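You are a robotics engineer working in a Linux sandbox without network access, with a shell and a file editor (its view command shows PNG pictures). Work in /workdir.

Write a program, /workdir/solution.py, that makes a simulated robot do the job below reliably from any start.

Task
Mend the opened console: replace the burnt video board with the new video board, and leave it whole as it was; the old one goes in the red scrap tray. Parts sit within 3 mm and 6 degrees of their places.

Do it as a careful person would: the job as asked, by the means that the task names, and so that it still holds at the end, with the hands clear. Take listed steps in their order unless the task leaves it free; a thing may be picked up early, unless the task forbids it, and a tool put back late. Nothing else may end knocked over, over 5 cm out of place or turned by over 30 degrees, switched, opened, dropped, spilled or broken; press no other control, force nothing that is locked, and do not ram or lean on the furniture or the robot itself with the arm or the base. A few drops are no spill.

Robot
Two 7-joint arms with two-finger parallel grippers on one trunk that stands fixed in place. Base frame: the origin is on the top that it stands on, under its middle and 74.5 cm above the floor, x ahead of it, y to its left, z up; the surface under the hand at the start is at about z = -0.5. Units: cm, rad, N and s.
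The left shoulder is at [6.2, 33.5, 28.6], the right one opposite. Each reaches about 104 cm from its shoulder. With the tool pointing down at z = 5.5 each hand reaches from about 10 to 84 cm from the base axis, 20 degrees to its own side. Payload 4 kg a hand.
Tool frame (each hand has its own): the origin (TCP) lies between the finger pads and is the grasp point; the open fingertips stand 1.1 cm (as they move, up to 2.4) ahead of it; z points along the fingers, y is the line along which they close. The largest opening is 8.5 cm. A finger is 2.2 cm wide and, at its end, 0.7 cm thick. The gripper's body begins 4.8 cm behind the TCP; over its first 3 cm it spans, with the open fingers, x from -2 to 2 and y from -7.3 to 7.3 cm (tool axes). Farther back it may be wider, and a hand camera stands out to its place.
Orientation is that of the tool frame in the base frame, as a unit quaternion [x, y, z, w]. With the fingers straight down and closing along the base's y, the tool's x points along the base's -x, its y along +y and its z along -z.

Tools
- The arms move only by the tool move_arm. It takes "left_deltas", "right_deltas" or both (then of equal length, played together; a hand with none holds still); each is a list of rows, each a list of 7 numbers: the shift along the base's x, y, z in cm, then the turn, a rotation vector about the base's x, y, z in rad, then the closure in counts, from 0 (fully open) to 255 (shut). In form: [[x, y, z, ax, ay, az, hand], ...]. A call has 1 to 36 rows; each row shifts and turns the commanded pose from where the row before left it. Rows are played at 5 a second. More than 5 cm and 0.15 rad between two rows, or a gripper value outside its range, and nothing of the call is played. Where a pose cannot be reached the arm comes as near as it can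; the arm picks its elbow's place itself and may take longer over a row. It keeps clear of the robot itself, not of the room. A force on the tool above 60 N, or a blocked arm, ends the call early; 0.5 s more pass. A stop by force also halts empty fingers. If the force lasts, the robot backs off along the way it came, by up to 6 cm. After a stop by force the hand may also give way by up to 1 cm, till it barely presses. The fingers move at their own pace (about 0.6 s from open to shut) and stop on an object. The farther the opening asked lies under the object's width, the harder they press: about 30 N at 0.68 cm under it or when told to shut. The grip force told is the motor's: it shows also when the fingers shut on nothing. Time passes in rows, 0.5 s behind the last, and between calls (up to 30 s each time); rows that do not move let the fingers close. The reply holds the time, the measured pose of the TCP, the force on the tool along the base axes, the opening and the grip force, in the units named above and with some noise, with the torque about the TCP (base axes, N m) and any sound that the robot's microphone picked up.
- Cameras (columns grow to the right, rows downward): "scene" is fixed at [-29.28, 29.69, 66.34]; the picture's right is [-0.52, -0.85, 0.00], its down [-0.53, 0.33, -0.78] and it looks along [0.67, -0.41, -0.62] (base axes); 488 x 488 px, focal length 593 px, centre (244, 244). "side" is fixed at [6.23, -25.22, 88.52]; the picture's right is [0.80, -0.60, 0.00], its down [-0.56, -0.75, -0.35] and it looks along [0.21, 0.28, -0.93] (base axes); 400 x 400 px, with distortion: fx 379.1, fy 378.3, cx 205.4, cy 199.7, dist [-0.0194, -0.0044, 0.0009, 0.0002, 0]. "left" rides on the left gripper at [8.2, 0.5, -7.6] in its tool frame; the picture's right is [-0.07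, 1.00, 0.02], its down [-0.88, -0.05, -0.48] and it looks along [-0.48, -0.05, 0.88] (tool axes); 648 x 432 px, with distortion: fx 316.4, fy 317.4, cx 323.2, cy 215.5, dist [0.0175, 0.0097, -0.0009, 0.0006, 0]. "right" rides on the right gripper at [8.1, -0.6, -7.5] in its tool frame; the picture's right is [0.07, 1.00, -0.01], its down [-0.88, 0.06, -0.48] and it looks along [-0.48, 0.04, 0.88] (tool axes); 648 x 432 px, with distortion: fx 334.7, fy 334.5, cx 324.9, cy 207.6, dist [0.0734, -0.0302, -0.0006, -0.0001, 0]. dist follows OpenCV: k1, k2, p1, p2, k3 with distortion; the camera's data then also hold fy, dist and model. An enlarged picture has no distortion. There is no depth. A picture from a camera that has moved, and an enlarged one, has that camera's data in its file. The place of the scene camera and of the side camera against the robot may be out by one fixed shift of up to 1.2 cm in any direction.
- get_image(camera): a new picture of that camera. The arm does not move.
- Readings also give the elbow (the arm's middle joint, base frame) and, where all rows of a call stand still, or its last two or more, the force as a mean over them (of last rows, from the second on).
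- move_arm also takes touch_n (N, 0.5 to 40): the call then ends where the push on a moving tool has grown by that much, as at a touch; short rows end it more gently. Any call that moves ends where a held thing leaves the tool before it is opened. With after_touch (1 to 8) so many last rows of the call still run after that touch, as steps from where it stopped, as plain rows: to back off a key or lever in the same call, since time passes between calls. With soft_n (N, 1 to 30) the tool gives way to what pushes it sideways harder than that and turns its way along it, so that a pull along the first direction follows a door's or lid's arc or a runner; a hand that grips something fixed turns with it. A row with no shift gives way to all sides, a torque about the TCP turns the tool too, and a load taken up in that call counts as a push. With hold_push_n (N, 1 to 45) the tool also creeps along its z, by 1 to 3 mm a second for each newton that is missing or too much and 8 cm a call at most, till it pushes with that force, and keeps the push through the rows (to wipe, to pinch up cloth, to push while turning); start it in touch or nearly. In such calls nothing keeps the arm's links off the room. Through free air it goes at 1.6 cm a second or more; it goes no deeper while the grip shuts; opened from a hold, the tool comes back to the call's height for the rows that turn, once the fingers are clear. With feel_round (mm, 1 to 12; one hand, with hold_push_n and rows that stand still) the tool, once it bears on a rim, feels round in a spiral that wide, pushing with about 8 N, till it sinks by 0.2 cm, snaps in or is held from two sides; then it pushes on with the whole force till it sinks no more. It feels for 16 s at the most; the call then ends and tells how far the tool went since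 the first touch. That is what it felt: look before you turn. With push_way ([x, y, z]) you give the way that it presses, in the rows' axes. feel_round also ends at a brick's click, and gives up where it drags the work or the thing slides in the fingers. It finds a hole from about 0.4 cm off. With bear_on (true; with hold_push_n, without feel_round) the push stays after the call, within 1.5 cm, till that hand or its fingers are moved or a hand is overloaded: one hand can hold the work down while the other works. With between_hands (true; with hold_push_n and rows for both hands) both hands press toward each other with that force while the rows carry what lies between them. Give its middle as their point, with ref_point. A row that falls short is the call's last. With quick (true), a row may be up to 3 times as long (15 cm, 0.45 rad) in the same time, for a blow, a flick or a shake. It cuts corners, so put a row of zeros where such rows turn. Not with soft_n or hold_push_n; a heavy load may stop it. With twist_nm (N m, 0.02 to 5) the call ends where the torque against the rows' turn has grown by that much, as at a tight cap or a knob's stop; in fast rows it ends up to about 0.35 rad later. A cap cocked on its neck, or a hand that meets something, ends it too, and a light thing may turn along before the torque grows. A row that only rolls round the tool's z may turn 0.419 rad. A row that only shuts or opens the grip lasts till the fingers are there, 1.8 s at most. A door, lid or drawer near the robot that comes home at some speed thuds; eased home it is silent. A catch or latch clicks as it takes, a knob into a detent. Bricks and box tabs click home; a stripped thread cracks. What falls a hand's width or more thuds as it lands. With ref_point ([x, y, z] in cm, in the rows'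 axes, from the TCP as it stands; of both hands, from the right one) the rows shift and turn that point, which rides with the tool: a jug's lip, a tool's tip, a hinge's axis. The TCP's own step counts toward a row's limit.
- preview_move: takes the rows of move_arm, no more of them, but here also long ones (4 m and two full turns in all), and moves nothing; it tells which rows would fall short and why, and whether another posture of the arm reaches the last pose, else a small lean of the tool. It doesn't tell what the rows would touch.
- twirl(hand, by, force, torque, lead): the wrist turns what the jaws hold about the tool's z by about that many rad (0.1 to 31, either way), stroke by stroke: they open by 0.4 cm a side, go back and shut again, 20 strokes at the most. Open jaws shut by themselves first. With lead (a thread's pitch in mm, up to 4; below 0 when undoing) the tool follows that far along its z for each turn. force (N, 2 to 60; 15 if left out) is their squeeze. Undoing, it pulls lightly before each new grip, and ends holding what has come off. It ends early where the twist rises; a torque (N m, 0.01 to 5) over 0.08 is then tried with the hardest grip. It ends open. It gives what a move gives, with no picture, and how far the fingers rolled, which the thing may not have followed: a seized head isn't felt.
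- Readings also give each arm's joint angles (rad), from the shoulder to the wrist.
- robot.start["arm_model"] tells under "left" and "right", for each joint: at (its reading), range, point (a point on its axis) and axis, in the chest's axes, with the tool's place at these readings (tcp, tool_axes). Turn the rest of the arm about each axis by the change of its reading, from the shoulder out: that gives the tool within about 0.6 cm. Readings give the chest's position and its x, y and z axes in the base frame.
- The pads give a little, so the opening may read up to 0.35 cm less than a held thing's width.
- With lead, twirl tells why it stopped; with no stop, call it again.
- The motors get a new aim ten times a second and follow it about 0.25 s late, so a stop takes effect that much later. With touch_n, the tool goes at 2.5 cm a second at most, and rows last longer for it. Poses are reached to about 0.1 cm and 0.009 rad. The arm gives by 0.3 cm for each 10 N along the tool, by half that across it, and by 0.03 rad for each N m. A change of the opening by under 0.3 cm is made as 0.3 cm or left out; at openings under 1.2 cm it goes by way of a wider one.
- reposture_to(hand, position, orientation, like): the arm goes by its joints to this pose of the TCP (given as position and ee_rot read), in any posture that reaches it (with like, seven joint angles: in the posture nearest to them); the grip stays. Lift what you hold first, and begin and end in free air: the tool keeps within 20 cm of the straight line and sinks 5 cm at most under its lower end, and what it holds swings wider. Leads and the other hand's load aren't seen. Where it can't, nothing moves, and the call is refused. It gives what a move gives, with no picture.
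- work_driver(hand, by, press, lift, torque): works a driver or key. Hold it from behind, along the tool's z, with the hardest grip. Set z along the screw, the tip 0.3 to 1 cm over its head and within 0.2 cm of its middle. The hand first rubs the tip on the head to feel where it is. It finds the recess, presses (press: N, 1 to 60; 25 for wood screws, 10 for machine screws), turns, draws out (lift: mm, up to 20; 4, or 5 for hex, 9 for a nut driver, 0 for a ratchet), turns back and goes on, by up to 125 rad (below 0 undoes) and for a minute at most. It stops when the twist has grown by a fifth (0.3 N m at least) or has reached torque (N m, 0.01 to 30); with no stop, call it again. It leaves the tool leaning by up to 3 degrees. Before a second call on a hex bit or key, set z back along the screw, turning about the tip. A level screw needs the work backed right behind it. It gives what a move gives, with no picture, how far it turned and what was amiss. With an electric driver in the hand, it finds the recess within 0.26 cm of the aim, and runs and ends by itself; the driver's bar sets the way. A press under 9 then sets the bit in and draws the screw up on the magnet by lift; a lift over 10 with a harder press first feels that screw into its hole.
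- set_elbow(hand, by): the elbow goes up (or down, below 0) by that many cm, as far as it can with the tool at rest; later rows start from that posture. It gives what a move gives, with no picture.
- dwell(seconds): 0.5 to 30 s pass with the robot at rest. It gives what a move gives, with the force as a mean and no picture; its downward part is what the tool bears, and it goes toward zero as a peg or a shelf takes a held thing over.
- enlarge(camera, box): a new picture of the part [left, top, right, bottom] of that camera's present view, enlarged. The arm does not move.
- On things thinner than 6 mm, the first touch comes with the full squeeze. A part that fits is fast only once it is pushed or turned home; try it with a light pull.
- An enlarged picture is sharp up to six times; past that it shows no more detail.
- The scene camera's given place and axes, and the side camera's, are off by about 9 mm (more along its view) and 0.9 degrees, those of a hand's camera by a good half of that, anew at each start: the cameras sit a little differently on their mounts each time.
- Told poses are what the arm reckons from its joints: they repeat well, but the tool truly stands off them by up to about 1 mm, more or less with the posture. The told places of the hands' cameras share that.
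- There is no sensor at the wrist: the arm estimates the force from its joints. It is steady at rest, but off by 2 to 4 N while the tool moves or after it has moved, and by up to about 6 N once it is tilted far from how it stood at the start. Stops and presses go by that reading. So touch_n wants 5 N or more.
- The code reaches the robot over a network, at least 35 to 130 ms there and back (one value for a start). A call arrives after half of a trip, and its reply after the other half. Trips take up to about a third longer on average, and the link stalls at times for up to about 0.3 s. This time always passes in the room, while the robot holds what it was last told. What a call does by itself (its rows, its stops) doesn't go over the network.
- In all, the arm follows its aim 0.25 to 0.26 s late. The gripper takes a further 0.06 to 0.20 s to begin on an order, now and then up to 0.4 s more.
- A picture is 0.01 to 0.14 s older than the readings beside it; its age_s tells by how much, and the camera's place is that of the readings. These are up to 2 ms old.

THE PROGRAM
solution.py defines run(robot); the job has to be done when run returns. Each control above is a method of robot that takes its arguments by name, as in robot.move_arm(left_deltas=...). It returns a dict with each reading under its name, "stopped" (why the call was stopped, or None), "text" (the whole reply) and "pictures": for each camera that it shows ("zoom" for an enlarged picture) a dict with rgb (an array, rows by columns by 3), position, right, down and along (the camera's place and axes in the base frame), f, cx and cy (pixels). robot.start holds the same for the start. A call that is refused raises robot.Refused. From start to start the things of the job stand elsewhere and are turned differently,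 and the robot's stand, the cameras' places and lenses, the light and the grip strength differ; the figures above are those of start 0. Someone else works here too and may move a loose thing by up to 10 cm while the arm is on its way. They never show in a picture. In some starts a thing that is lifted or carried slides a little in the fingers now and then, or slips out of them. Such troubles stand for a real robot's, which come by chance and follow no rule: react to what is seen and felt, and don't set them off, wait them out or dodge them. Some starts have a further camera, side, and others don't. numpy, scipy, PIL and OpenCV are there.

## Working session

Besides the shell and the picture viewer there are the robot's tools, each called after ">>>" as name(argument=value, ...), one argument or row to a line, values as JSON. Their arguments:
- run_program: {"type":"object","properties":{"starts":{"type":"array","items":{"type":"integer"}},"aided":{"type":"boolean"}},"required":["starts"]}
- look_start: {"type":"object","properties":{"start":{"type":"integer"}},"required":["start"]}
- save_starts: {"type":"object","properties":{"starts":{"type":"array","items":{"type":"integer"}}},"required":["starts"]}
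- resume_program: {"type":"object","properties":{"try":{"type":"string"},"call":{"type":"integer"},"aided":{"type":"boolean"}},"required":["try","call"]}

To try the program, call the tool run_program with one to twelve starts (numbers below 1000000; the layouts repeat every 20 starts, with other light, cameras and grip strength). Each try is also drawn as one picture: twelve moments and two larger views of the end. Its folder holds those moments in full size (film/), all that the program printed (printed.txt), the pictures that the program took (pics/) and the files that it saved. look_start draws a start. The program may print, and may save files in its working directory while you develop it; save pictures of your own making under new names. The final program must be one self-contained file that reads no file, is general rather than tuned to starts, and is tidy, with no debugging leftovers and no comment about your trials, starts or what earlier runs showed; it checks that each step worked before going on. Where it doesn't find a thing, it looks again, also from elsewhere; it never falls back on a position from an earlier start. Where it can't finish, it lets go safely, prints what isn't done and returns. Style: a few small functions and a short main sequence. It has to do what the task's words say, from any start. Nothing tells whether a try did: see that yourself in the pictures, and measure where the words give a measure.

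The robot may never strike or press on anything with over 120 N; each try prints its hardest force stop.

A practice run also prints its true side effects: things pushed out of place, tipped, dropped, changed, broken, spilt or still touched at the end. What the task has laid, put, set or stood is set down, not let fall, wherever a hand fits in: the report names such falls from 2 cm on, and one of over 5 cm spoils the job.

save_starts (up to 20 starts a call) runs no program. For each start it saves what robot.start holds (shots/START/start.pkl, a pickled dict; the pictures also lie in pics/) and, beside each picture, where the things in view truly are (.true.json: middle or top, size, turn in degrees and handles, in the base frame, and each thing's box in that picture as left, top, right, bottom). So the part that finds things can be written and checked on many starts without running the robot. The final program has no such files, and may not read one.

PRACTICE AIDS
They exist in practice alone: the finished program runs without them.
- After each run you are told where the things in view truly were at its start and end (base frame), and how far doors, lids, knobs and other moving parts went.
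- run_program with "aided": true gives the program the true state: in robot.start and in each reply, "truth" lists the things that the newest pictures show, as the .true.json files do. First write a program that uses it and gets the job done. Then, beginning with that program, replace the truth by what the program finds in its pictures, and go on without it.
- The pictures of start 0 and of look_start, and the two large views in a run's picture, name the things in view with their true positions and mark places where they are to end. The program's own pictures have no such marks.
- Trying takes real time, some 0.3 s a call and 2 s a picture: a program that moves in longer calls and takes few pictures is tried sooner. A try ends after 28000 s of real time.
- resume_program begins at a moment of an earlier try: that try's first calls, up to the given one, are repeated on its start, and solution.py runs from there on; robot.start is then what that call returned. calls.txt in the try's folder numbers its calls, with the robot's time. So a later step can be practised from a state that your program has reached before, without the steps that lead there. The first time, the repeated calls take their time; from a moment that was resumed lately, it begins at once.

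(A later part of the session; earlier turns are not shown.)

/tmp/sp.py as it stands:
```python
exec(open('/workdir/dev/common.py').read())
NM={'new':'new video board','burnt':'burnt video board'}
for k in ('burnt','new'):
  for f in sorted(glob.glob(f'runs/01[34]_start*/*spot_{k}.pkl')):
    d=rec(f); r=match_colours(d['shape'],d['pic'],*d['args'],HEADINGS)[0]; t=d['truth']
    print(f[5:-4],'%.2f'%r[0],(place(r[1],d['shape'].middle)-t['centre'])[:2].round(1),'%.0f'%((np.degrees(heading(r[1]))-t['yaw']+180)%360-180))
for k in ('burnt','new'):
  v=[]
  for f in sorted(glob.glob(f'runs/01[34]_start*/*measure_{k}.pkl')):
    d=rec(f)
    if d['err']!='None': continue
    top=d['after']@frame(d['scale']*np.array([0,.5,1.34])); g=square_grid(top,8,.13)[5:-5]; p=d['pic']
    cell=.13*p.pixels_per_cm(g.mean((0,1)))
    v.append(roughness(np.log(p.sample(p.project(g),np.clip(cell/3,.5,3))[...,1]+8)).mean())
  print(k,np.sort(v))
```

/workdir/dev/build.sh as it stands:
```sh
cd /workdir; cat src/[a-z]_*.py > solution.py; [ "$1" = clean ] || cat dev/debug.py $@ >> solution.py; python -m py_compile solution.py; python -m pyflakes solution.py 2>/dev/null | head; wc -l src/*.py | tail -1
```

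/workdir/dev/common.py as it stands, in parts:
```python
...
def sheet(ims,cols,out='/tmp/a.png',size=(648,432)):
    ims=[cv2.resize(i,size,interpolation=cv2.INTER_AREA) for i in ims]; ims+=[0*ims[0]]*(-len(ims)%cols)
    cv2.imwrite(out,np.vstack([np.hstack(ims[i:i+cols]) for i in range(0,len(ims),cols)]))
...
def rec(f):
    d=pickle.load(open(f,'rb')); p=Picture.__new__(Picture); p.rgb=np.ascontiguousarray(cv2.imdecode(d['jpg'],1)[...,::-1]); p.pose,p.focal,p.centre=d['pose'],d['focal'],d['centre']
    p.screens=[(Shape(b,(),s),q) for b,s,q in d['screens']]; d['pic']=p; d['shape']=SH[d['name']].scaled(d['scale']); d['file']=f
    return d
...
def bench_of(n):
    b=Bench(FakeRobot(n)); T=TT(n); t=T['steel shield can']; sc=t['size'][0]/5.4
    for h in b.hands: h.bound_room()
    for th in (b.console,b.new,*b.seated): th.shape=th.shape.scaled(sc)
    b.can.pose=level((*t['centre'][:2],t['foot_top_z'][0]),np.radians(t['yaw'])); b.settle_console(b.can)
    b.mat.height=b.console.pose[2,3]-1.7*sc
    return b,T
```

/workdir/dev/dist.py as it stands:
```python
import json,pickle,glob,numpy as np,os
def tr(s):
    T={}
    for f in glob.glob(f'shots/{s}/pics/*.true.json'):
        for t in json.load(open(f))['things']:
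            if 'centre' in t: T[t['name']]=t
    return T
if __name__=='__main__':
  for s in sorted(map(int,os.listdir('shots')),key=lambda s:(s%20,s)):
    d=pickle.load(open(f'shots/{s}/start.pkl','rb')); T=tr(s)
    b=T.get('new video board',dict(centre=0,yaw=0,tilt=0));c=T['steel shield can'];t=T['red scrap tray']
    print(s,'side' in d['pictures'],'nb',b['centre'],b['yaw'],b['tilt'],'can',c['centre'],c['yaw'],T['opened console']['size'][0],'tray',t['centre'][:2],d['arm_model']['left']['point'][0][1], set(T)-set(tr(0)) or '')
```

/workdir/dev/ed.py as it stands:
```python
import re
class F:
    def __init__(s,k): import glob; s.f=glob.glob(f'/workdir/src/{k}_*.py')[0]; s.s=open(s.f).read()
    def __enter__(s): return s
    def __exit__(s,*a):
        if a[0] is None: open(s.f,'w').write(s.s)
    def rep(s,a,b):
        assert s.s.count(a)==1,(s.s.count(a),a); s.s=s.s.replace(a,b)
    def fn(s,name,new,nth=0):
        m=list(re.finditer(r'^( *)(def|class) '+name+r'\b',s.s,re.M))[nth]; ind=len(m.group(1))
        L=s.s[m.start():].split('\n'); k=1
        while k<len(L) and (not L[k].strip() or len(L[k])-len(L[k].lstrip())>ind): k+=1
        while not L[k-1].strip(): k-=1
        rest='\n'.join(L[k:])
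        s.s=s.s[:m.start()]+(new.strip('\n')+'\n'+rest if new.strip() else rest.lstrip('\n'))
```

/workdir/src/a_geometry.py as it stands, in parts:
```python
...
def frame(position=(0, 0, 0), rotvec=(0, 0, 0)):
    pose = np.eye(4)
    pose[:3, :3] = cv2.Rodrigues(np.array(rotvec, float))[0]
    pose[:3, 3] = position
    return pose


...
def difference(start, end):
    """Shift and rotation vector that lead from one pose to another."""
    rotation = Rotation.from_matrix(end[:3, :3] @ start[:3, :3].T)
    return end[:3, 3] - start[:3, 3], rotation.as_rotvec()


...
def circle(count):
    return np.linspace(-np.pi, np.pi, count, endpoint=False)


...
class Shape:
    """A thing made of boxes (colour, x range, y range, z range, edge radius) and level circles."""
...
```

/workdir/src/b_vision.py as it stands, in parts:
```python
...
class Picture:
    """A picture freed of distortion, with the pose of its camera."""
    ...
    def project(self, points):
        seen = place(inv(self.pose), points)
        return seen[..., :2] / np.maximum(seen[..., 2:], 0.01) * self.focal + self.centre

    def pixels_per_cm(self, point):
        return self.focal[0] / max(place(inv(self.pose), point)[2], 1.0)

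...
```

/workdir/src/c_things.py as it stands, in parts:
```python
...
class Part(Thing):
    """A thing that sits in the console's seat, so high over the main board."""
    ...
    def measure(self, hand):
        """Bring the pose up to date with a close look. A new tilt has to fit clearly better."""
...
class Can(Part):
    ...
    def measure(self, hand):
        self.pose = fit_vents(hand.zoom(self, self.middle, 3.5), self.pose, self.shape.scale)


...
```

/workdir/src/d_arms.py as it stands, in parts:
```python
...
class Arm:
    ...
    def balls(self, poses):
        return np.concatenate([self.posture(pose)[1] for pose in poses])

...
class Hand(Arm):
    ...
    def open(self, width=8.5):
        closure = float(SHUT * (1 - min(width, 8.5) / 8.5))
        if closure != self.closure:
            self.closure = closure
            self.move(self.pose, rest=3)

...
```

View /tmp/a.png

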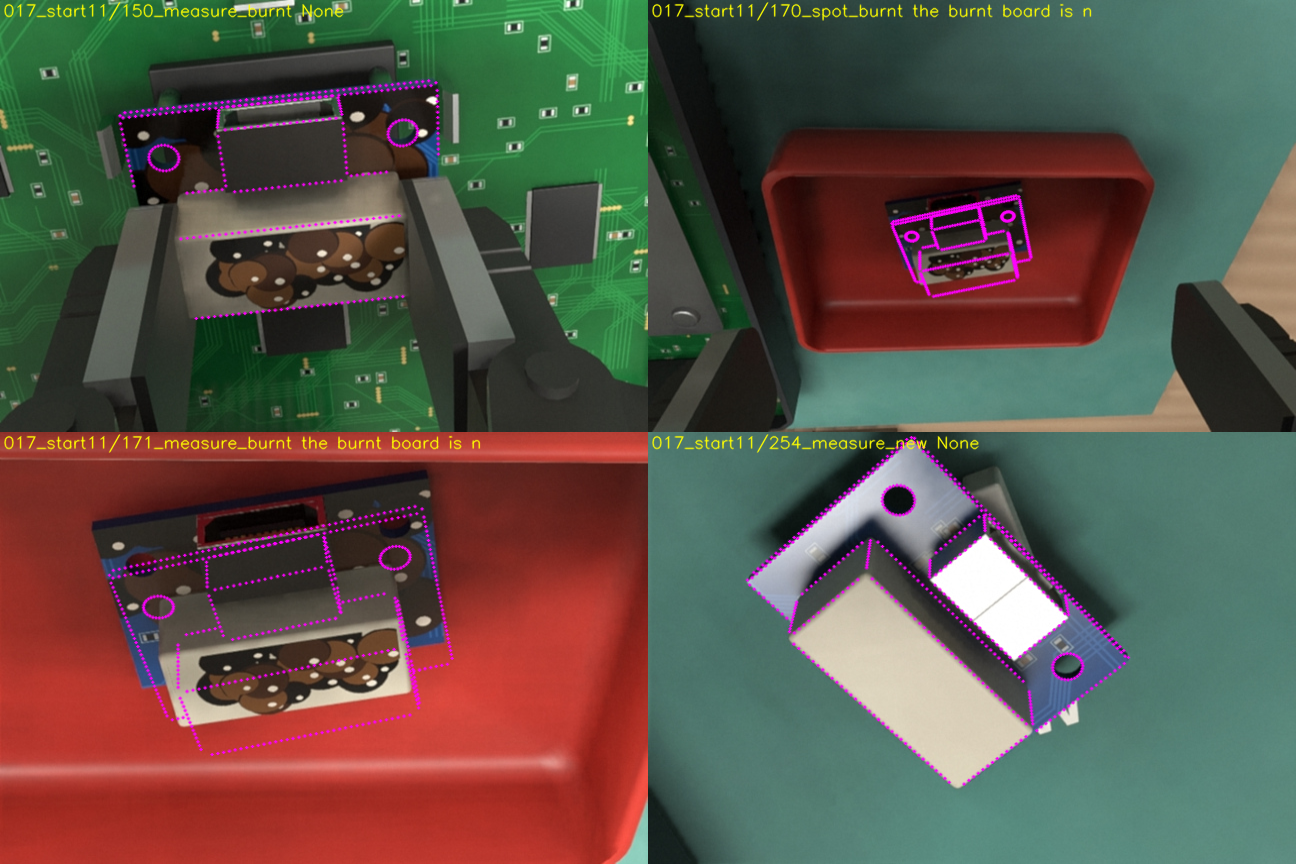

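```bash
cd /workdir && python - <<'E'
import sys,re; sys.path.insert(0,'/workdir/dev')
from ed import F
with F('a') as f:
    f.rep('''    """A thing made of boxes (colour, x range, y range, z range, edge radius) and level circles."""
''','''    """A thing made of boxes (colour, x range, y range, z range, edge radius) and level circles.

    A box whose radius is None is only a patch of colour.
    """
''')
    f.rep('''            radius = box[4] * self.scale
''','''            if box[4] is None:
                continue
            radius = box[4] * self.scale
''')
    f.fn('video_board','''
def video_board(card_colour, block_colour, *patches):
    return Shape([(card_colour, (-2.2, 2.2), (-1.5, 1.5), (0, 0.16), 0),
                  (block_colour, (-1.6, 1.6), (-0.21, 1.2), (0.15, 1.34), 0.08),
                  ("grey", (-0.82, 0.82), (-1.5, -0.54), (0.16, 0.85), 0), *patches],
                 circles=[(-1.7, -0.8, 0.16, 0.21), (1.7, -0.8, 0.16, 0.21)])
''')
    f.rep('video_board("charred", "blotched")','video_board("charred", "grey", ("blotched", (-1.4, 1.4), (-0.1, 1.1), (1.3, 1.341), None))')
with F('e') as f:
    f.fn('fixed_pictures','''
    def fixed_pictures(self):
        """Pictures of the fixed cameras, with the arms blacked out."""
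        for camera in self.fixed_cameras:
            picture = Picture(self.robot.get_image(camera=camera)["pictures"][camera])
            for *middle, radius in np.concatenate([hand.balls([hand.pose]) for hand in self.hands]):
                cv2.circle(picture.rgb, picture.project(middle).astype(int).tolist(),
                           int(radius * picture.pixels_per_cm(middle)), (0, 0, 0), cv2.FILLED)
            yield picture
''')
E
cat >> dev/common.py <<'E'
class FakeHand:
    def __init__(s,pic,load=None): s.pic,s.load=pic,load
    def zoom(s,*a): return s.pic
E
cat > dev/bench_fit.py <<'E'
exec(open('/workdir/dev/common.py').read())
rng=np.random.default_rng(0)
for k in ('burnt','new','socket'):
  res={True:[],False:[]}
  for f in sorted(glob.glob(f'runs/0[12]*_start*/*measure_{k}.pkl'))[::int(sys.argv[1])]:
    d=rec(f)
    if d['err']!='None' or '014_start18' in f or ('014_start2/' in f and d['held']): continue
    for _ in range(2):
        P=Part(d['name'],d['shape'],0); T=d['after']
        P.pose=T@frame((0,*rng.uniform(-.5,.5,2)),(rng.uniform(-.25,.25),0,0)) if d['held'] else T@frame(rng.uniform(-.7,.7,3),rng.uniform(-1,1,3)*((.2,.2,.12) if k!='socket' else (0,0,.1)))
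        try: P.measure(FakeHand(d['pic'],P if d['held'] else None)); w,r=difference(T,P.pose); o='ok' if norm(w)<.15 and norm(r)<.05 else 'near' if norm(w)<.3 and norm(r)<.12 else 'WRONG'
        except Trouble: o='none'
        res[d['held']].append(o)
        if o=='WRONG': print(f,d['held'],w,r)
  for h in res: print(k,'held' if h else 'lying',{o:res[h].count(o) for o in set(res[h])},flush=True)
E
time python dev/bench_fit.py 1; sed -i '/^for k in (.burnt.,.new.):$/{x;s/^/x/;/xx/{x;Q};x}' /tmp/sp.py; sed -i "s/01\[34\]/01[347]/; s/\*d\['args'\],HEADINGS/d['args'][0],5,HEADINGS/" /tmp/sp.py; python /tmp/sp.py | grep burnt
```

```text
runs/012_start0/114_measure_burnt.pkl True [-0.141 -0.231  0.297] [-0.052  0.076  0.012]
runs/012_start0/114_measure_burnt.pkl True [-0.114 -0.193  0.246] [-0.042  0.061  0.01 ]
runs/014_start5/143_measure_burnt.pkl True [-0.378 -0.195  0.03 ] [-0.097  0.659 -0.016]
runs/014_start5/143_measure_burnt.pkl True [ 0.189  0.048 -0.638] [-0.062  0.419 -0.01 ]
burnt held {'ok': 13, 'near': 3, 'WRONG': 4}
burnt lying {'ok': 44}
runs/014_start6/191_measure_new.pkl True [ 0.046 -0.015  0.194] [-0.032 -0.128 -0.001]
new held {'ok': 73, 'WRONG': 1}
new lying {'ok': 76, 'none': 2}
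runs/014_start2/239_measure_socket.pkl False [ 0.009 -0.637 -0.033] [ 0. -0.  0.]
socket held {}
socket lying {'ok': 25, 'WRONG': 1}
013_start0/123_spot_burnt 0.94 [0.2 0.5] 4
013_start11/137_spot_burnt 0.90 [ 0.3 -0.4] 4
014_start1/155_spot_burnt 0.86 [ 0.3 -0. ] 2
014_start18/214_spot_burnt 0.47 [-0.3  0.2] -3
014_start18/223_spot_burnt 0.39 [-17.5 -31.9] -3
014_start18/230_spot_burnt -0.13 [13.3  5. ] 27
014_start18/238_spot_burnt 0.39 [-38.3 -41.6] 167
014_start18/250_spot_burnt 0.73 [-27.9  -2.7] 147
014_start18/269_spot_burnt 0.41 [-31.2 -24.9] -43
014_start18/321_spot_burnt 0.42 [-31.1 -24.9] -43
014_start18/326_spot_burnt 0.42 [-31.1 -24.9] -43
014_start2/151_spot_burnt 0.89 [0.1 0.3] 1
014_start3/206_spot_burnt 0.90 [0.3 0.3] -2
014_start4/160_spot_burnt 0.89 [0.2 0.2] -1
014_start5/162_spot_burnt 0.86 [0.1 0.1] -1
014_start6/158_spot_burnt 0.87 [0.3 0.1] 4
017_start11/170_spot_burnt 0.91 [ 0.3 -0.5] 4
017_start11/180_spot_burnt 0.67 [-28.3   3.9] 154
017_start11/188_spot_burnt 0.40 [-13.8  21.5] -156
017_start11/196_spot_burnt 0.54 [0.1 0.1] 4
real	1m35.411s
user	1m14.245s
sys	0m21.197s
```

```bash
cd /workdir && sh dev/build.sh && cat > /tmp/fp.py <<'E'
exec(open('/workdir/dev/common.py').read())
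ims=[]
for n in (11,2):
    b,T=bench_of(n); b.robot.get_image=lambda camera:b.robot.start
    ims+=[p.rgb[...,::-1] for p in b.fixed_pictures()]
sheet(ims,4,size=(380,380))
E
python /tmp/fp.py
```

```text
 1274 total
```

View /tmp/a.png

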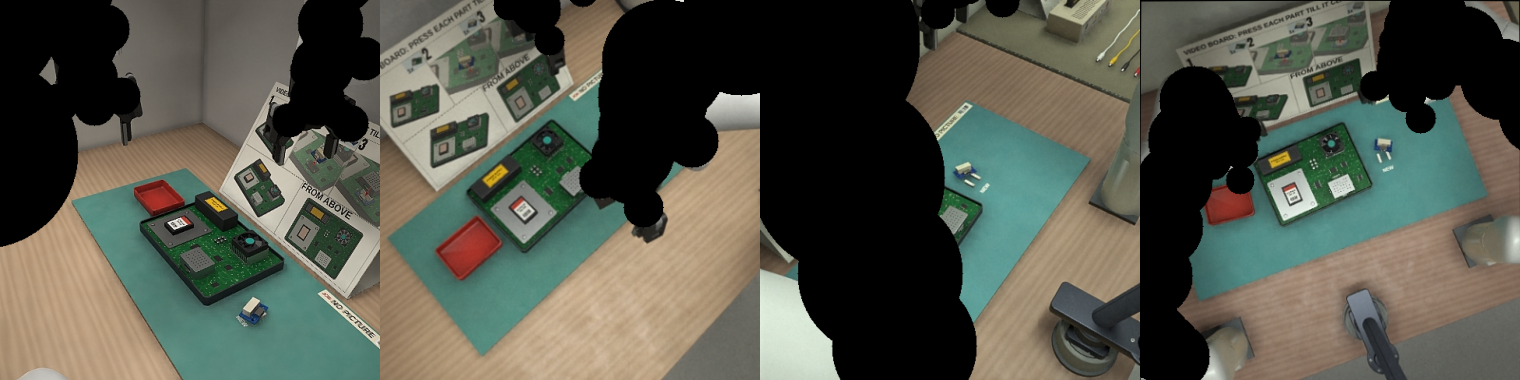

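>>> run_program(
  starts=[18,2,3,7,8,9,10,12,13,14,15,19],
  aided=true,
)

```text
start 18: the program ran to its end; ended at 398 s after 279 calls; force stops 0; side effects: none; picture: runs/018_start18/film.png
truly, at the start (base frame, cm): new video board middle [34.9, 0.6, 1.3], turned 9.0 degrees; steel shield can middle [41.3, 16.5, 3.4], turned -152.0 degrees; red scrap tray top [66.6, 25.1, 1.0], turned 102.0 degrees; video board leaflet middle [59.4, -9.9, 13.1], turned -147.0 degrees; teal job board middle [43.0, 12.0, 0.6], turned -146.0 degrees; opened console middle [48.4, 13.7, 3.1], turned -152.0 degrees; red scrap tray middle [66.6, 25.1, 1.9], turned -78.0 degrees
truly, at the end (base frame, cm): new video board middle [41.4, 16.6, 3.3], turned -152.0 degrees; steel shield can middle [41.4, 16.6, 3.4], turned -152.0 degrees; burnt video board middle [66.1, 25.6, 1.7], turned -143.0 degrees; red scrap tray top [66.6, 25.1, 1.0], turned 102.0 degrees; opened console middle [48.5, 13.8, 3.1], turned -152.0 degrees; teal job board middle [43.0, 12.1, 0.6], turned -146.0 degrees; red scrap tray middle [66.6, 25.1, 1.9], turned -78.0 degrees; video board leaflet middle [59.4, -9.9, 13.1], turned -147.0 degrees
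The console is mended.
calls 279 real 566 s cpu 9

start 2: the program ran to its end; ended at 371 s after 289 calls; force stops 0; side effects: none; picture: runs/018_start2/film.png
truly, at the start (base frame, cm): new video board middle [37.4, -20.5, 0.9], turned -120.0 degrees; steel shield can middle [31.4, -6.5, 2.5], turned -88.0 degrees; red scrap tray top [38.2, 20.7, 0.2], turned -97.0 degrees; red scrap tray middle [38.2, 20.7, 1.1], turned 83.0 degrees; opened console middle [37.1, -1.3, 2.2], turned -88.0 degrees; video board leaflet middle [62.2, -4.5, 12.3], turned -92.0 degrees; teal job board middle [34.3, -2.4, -0.2], turned -92.0 degrees
truly, at the end (base frame, cm): new video board middle [31.5, -6.5, 2.5], turned -88.0 degrees; steel shield can middle [31.5, -6.5, 2.5], turned -88.0 degrees; burnt video board middle [37.6, 20.2, 0.9], turned -51.0 degrees; red scrap tray top [38.2, 20.7, 0.2], turned -97.0 degrees; opened console middle [37.1, -1.2, 2.2], turned -88.0 degrees; teal job board middle [34.3, -2.4, -0.2], turned -92.0 degrees; video board leaflet middle [62.2, -4.5, 12.3], turned -92.0 degrees; red scrap tray middle [38.2, 20.7, 1.1], turned 83.0 degrees
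Trouble: the new board is not where it was expected.
The console is mended.
calls 289 real 536 s cpu 9

start 3: the program ran to its end; ended at 335 s after 253 calls; force stops 0; side effects: none; picture: runs/018_start3/film.png
truly, at the start (base frame, cm): new video board middle [38.8, -16.0, 0.8], turned 86.0 degrees; steel shield can middle [31.9, -3.8, 2.9], turned -93.0 degrees; red scrap tray top [42.7, 24.2, 0.5], turned 74.0 degrees; video board leaflet middle [64.2, -7.2, 12.6], turned -99.0 degrees; red scrap tray middle [42.7, 24.2, 1.3], turned -106.0 degrees; opened console middle [38.1, 1.0, 2.6], turned -93.0 degrees; teal job board middle [37.3, -2.8, 0.1], turned -99.0 degrees
truly, at the end (base frame, cm): new video board middle [32.0, -3.7, 2.9], turned -93.0 degrees; steel shield can middle [32.0, -3.7, 2.9], turned -94.0 degrees; burnt video board middle [42.2, 24.0, 1.2], turned -58.0 degrees; red scrap tray top [42.7, 24.2, 0.5], turned 74.0 degrees; opened console middle [38.2, 1.0, 2.6], turned -93.0 degrees; teal job board middle [37.3, -2.8, 0.1], turned -99.0 degrees; video board leaflet middle [64.2, -7.2, 12.6], turned -99.0 degrees; red scrap tray middle [42.7, 24.2, 1.3], turned -106.0 degrees
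The console is mended.
calls 253 real 488 s cpu 8

start 7: the program ran to its end; ended at 392 s after 294 calls; force stops 0; side effects: none; picture: runs/018_start7/film.png
truly, at the start (base frame, cm): new video board middle [44.0, -17.8, 1.3], turned -16.0 degrees; steel shield can middle [32.9, -5.8, 3.4], turned -94.0 degrees; red scrap tray top [42.0, 19.4, 0.9], turned -108.0 degrees; red scrap tray middle [42.0, 19.4, 1.7], turned 72.0 degrees; opened console middle [39.3, -1.0, 3.1], turned -94.0 degrees; video board leaflet middle [64.8, -6.0, 13.0], turned -95.0 degrees; teal job board middle [37.2, -3.6, 0.5], turned -94.0 degrees
truly, at the end (base frame, cm): new video board middle [32.9, -5.8, 3.4], turned -94.0 degrees; steel shield can middle [32.9, -5.8, 3.4], turned -94.0 degrees; burnt video board middle [41.7, 19.1, 1.6], turned -50.0 degrees; red scrap tray top [42.0, 19.4, 0.9], turned -108.0 degrees; teal job board middle [37.2, -3.6, 0.5], turned -94.0 degrees; opened console middle [39.4, -1.0, 3.1], turned -94.0 degrees; video board leaflet middle [64.8, -6.0, 13.0], turned -95.0 degrees; red scrap tray middle [42.0, 19.4, 1.7], turned 72.0 degrees
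Trouble: the burnt board is not between the fingers.
The console is mended.
calls 294 real 560 s cpu 9

start 8: the program ran to its end; ended at 347 s after 259 calls; force stops 0; side effects: none; picture: runs/018_start8/film.png
truly, at the start (base frame, cm): new video board middle [44.0, -24.7, 1.2], turned -39.0 degrees; steel shield can middle [32.4, -9.2, 3.1], turned -101.0 degrees; red scrap tray top [37.8, 17.0, 0.9], turned 73.0 degrees; red scrap tray middle [37.8, 17.0, 1.7], turned -107.0 degrees; opened console middle [38.6, -5.6, 2.8], turned -101.0 degrees; video board leaflet middle [64.6, -5.4, 13.0], turned -87.0 degrees; teal job board middle [37.4, -7.0, 0.5], turned -87.0 degrees
truly, at the end (base frame, cm): new video board middle [32.4, -9.2, 3.1], turned -102.0 degrees; steel shield can middle [32.4, -9.2, 3.1], turned -102.0 degrees; burnt video board middle [37.4, 16.8, 1.6], turned -72.0 degrees; red scrap tray top [37.8, 17.0, 0.9], turned 73.0 degrees; opened console middle [38.6, -5.6, 2.8], turned -101.0 degrees; teal job board middle [37.4, -7.0, 0.5], turned -87.0 degrees; red scrap tray middle [37.8, 17.0, 1.7], turned -107.0 degrees; video board leaflet middle [64.6, -5.4, 13.0], turned -87.0 degrees
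The console is mended.
calls 259 real 507 s cpu 7

start 9: the program ran to its end; ended at 713 s after 541 calls; force stops 0; side effects: none; picture: runs/018_start9/film.png
truly, at the start (base frame, cm): new video board middle [41.1, -23.7, 0.9], turned 121.0 degrees; steel shield can middle [25.9, -9.1, 3.0], turned -74.0 degrees; red scrap tray top [25.5, 19.8, 0.5], turned 39.0 degrees; video board leaflet middle [57.3, -0.2, 12.6], turned -80.0 degrees; opened console middle [30.2, -2.5, 2.7], turned -74.0 degrees; red scrap tray middle [25.5, 19.8, 1.4], turned -141.0 degrees; teal job board middle [30.5, -5.0, 0.1], turned -80.0 degrees
truly, at the end (base frame, cm): new video board middle [25.9, -9.1, 2.9], turned -74.0 degrees; steel shield can middle [25.9, -9.1, 3.0], turned -74.0 degrees; burnt video board middle [24.8, 19.5, 1.3], turned -50.0 degrees; red scrap tray top [25.5, 19.8, 0.5], turned 39.0 degrees; opened console middle [30.2, -2.5, 2.7], turned -74.0 degrees; teal job board middle [30.5, -5.0, 0.1], turned -80.0 degrees; red scrap tray middle [25.5, 19.8, 1.4], turned -141.0 degrees; video board leaflet middle [57.3, -0.2, 12.6], turned -80.0 degrees
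The console is mended.
calls 541 real 901 s cpu 60

start 10: the program ran to its end; ended at 345 s after 267 calls; force stops 0; side effects: none; picture: runs/018_start10/film.png
truly, at the start (base frame, cm): new video board middle [45.0, -9.5, 1.4], turned -89.0 degrees; steel shield can middle [33.4, -1.4, 3.4], turned -75.0 degrees; red scrap tray top [34.3, 26.9, 1.0], turned -100.0 degrees; red scrap tray middle [34.3, 26.9, 1.8], turned 80.0 degrees; video board leaflet middle [62.1, 5.9, 13.1], turned -82.0 degrees; opened console middle [37.6, 4.9, 3.1], turned -75.0 degrees; teal job board middle [35.1, 2.0, 0.7], turned -82.0 degrees
truly, at the end (base frame, cm): new video board middle [33.4, -1.3, 3.4], turned -75.0 degrees; steel shield can middle [33.4, -1.3, 3.4], turned -75.0 degrees; burnt video board middle [33.7, 26.3, 1.7], turned -43.0 degrees; red scrap tray top [34.3, 27.0, 1.0], turned -100.0 degrees; teal job board middle [35.2, 2.1, 0.7], turned -82.0 degrees; opened console middle [37.7, 5.0, 3.1], turned -75.0 degrees; video board leaflet middle [62.1, 5.9, 13.1], turned -82.0 degrees; red scrap tray middle [34.3, 27.0, 1.8], turned 80.0 degrees; red plug middle [32.1, -72.9, 0.4], turned 8.0 degrees
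The console is mended.
calls 267 real 506 s cpu 7

start 12: the program ran to its end; ended at 394 s after 291 calls; force stops 0; side effects: none; picture: runs/018_start12/film.png
truly, at the start (base frame, cm): new video board middle [40.4, -25.2, 1.3], turned -83.0 degrees; steel shield can middle [28.6, -8.2, 3.5], turned -79.0 degrees; red scrap tray top [30.6, 19.3, 1.0], turned -68.0 degrees; video board leaflet middle [59.2, 0.0, 13.0], turned -79.0 degrees; red scrap tray middle [30.6, 19.3, 1.8], turned 112.0 degrees; opened console middle [33.7, -1.8, 3.2], turned -79.0 degrees; teal job board middle [32.4, -5.0, 0.5], turned -79.0 degrees
truly, at the end (base frame, cm): new video board middle [28.6, -8.2, 3.4], turned -79.0 degrees; steel shield can middle [28.6, -8.2, 3.5], turned -80.0 degrees; burnt video board middle [30.0, 18.8, 1.7], turned -44.0 degrees; red scrap tray top [30.6, 19.3, 1.0], turned -68.0 degrees; teal job board middle [32.5, -5.0, 0.5], turned -79.0 degrees; opened console middle [33.8, -1.8, 3.2], turned -79.0 degrees; red scrap tray middle [30.6, 19.3, 1.8], turned 112.0 degrees; video board leaflet middle [59.2, 0.0, 13.0], turned -79.0 degrees
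The console is mended.
calls 291 real 573 s cpu 8

start 13: the program ran to its end; ended at 376 s after 258 calls; force stops 0; side effects: none; picture: runs/018_start13/film.png
truly, at the start (base frame, cm): new video board middle [37.8, -21.4, 0.8], turned 125.0 degrees; steel shield can middle [29.1, -9.0, 2.9], turned -88.0 degrees; red scrap tray top [32.3, 17.1, 0.5], turned -163.0 degrees; video board leaflet middle [58.9, -7.3, 12.6], turned -89.0 degrees; opened console middle [34.8, -3.8, 2.6], turned -88.0 degrees; red scrap tray middle [32.3, 17.1, 1.3], turned 17.0 degrees; teal job board middle [31.6, -8.0, 0.1], turned -89.0 degrees
truly, at the end (base frame, cm): new video board middle [29.1, -9.0, 2.9], turned -88.0 degrees; steel shield can middle [29.1, -9.0, 2.9], turned -88.0 degrees; burnt video board middle [31.8, 16.8, 1.2], turned -61.0 degrees; red scrap tray top [32.3, 17.1, 0.5], turned -163.0 degrees; teal job board middle [31.7, -8.0, 0.1], turned -89.0 degrees; opened console middle [34.8, -3.8, 2.6], turned -88.0 degrees; video board leaflet middle [58.9, -7.3, 12.6], turned -89.0 degrees; red scrap tray middle [32.3, 17.1, 1.3], turned 17.0 degrees
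The console is mended.
calls 258 real 533 s cpu 8

start 14: the program ran to its end; ended at 427 s after 341 calls; force stops 0; side effects: none; picture: runs/018_start14/film.png
truly, at the start (base frame, cm): new video board middle [48.2, -22.5, 1.4], turned -65.0 degrees; steel shield can middle [36.7, -10.2, 3.5], turned -60.0 degrees; red scrap tray top [35.3, 18.9, 1.0], turned -137.0 degrees; video board leaflet middle [63.6, 2.0, 13.2], turned -76.0 degrees; red scrap tray middle [35.3, 18.9, 1.8], turned 43.0 degrees; opened console middle [39.3, -2.7, 3.2], turned -60.0 degrees; teal job board middle [37.2, -4.4, 0.7], turned -76.0 degrees
truly, at the end (base frame, cm): steel shield can middle [36.7, -10.2, 3.5], turned -60.0 degrees; burnt video board middle [34.9, 18.0, 1.8], turned -27.0 degrees; red scrap tray top [35.3, 18.9, 1.0], turned -137.0 degrees; opened console middle [39.3, -2.7, 3.2], turned -60.0 degrees; teal job board middle [37.2, -4.4, 0.7], turned -76.0 degrees; video board leaflet middle [63.6, 2.0, 13.2], turned -76.0 degrees; red scrap tray middle [35.3, 18.9, 1.8], turned 43.0 degrees
Trouble: the new board is not where it was expected.
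The console is mended.
calls 341 real 602 s cpu 11

start 15: the program ran to its end; ended at 324 s after 244 calls; force stops 0; side effects: none; picture: runs/018_start15/film.png
truly, at the start (base frame, cm): new video board middle [36.9, -16.0, 1.6], turned -3.0 degrees; steel shield can middle [28.1, -1.5, 3.3], turned -88.0 degrees; red scrap tray top [34.6, 25.4, 0.8], turned -82.0 degrees; red scrap tray middle [34.6, 25.4, 1.6], turned 98.0 degrees; video board leaflet middle [59.4, 2.0, 12.9], turned -88.0 degrees; opened console middle [34.0, 4.0, 3.0], turned -88.0 degrees; teal job board middle [32.1, 1.1, 0.4], turned -88.0 degrees
truly, at the end (base frame, cm): new video board middle [28.1, -1.4, 3.3], turned -88.0 degrees; steel shield can middle [28.1, -1.4, 3.3], turned -88.0 degrees; burnt video board middle [34.0, 25.1, 1.5], turned -45.0 degrees; red scrap tray top [34.6, 25.4, 0.8], turned -82.0 degrees; red scrap tray middle [34.6, 25.4, 1.6], turned 98.0 degrees; teal job board middle [32.2, 1.1, 0.4], turned -88.0 degrees; opened console middle [34.1, 4.0, 3.0], turned -88.0 degrees; video board leaflet middle [59.4, 2.0, 12.9], turned -88.0 degrees
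The console is mended.
calls 244 real 486 s cpu 6

start 19: the program ran to its end; ended at 335 s after 253 calls; force stops 0; side effects: none; picture: runs/018_start19/film.png
truly, at the start (base frame, cm): new video board middle [45.1, -20.0, 1.3], turned 47.0 degrees; steel shield can middle [27.5, -6.1, 3.5], turned -98.0 degrees; red scrap tray top [33.1, 22.9, 1.0], turned 52.0 degrees; video board leaflet middle [61.0, -1.9, 13.1], turned -87.0 degrees; opened console middle [34.3, -1.7, 3.2], turned -98.0 degrees; red scrap tray middle [33.1, 22.9, 1.8], turned -128.0 degrees; teal job board middle [33.4, -3.7, 0.6], turned -87.0 degrees
truly, at the end (base frame, cm): new video board middle [27.4, -6.1, 3.5], turned -98.0 degrees; steel shield can middle [27.4, -6.1, 3.5], turned -98.0 degrees; burnt video board middle [32.5, 22.5, 1.7], turned -50.0 degrees; red scrap tray top [33.1, 22.9, 1.0], turned 52.0 degrees; red scrap tray middle [33.1, 22.9, 1.8], turned -128.0 degrees; opened console middle [34.3, -1.7, 3.2], turned -98.0 degrees; teal job board middle [33.4, -3.7, 0.6], turned -87.0 degrees; video board leaflet middle [61.0, -1.9, 13.1], turned -87.0 degrees
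The console is mended.
calls 253 real 495 s cpu 7
```

```bash
cd /workdir; ls; ls runs | tail -30; wc -l src/*; cat dev/build.sh; cat dev/lg.sh
```

```text
__pycache__
dev
pics
runs
shots
solution.py
src
src_014
start0
009_start0
010_start0
011_start0
012_start0
013_start0
013_start1
013_start11
013_start18
014_start1
014_start11
014_start18
014_start2
014_start3
014_start4
014_start5
014_start6
015_start2
017_start11
018_start10
018_start12
018_start13
018_start14
018_start15
018_start18
018_start19
018_start2
018_start3
018_start7
018_start8
018_start9
  195 src/a_geometry.py
  265 src/b_vision.py
  113 src/c_things.py
  263 src/d_arms.py
  438 src/e_job.py
 1274 total
cd /workdir; cat src/[a-z]_*.py > solution.py; [ "$1" = clean ] || cat dev/debug.py $@ >> solution.py; python -m py_compile solution.py; python -m pyflakes solution.py 2>/dev/null | head; wc -l src/*.py | tail -1
# compact log: lg.sh run [pattern to start from]
sed -n "/${2:-.}/,\$p" /workdir/runs/$1/log.txt | sed 's/ q357 \[[^]]*\]//; s/stopped in row \([0-9]*\) ([a-z]* hand): the force on the tool changed.*/TOUCH \1 /; s/  */ /g' | cut -c1-${W:-200}
```

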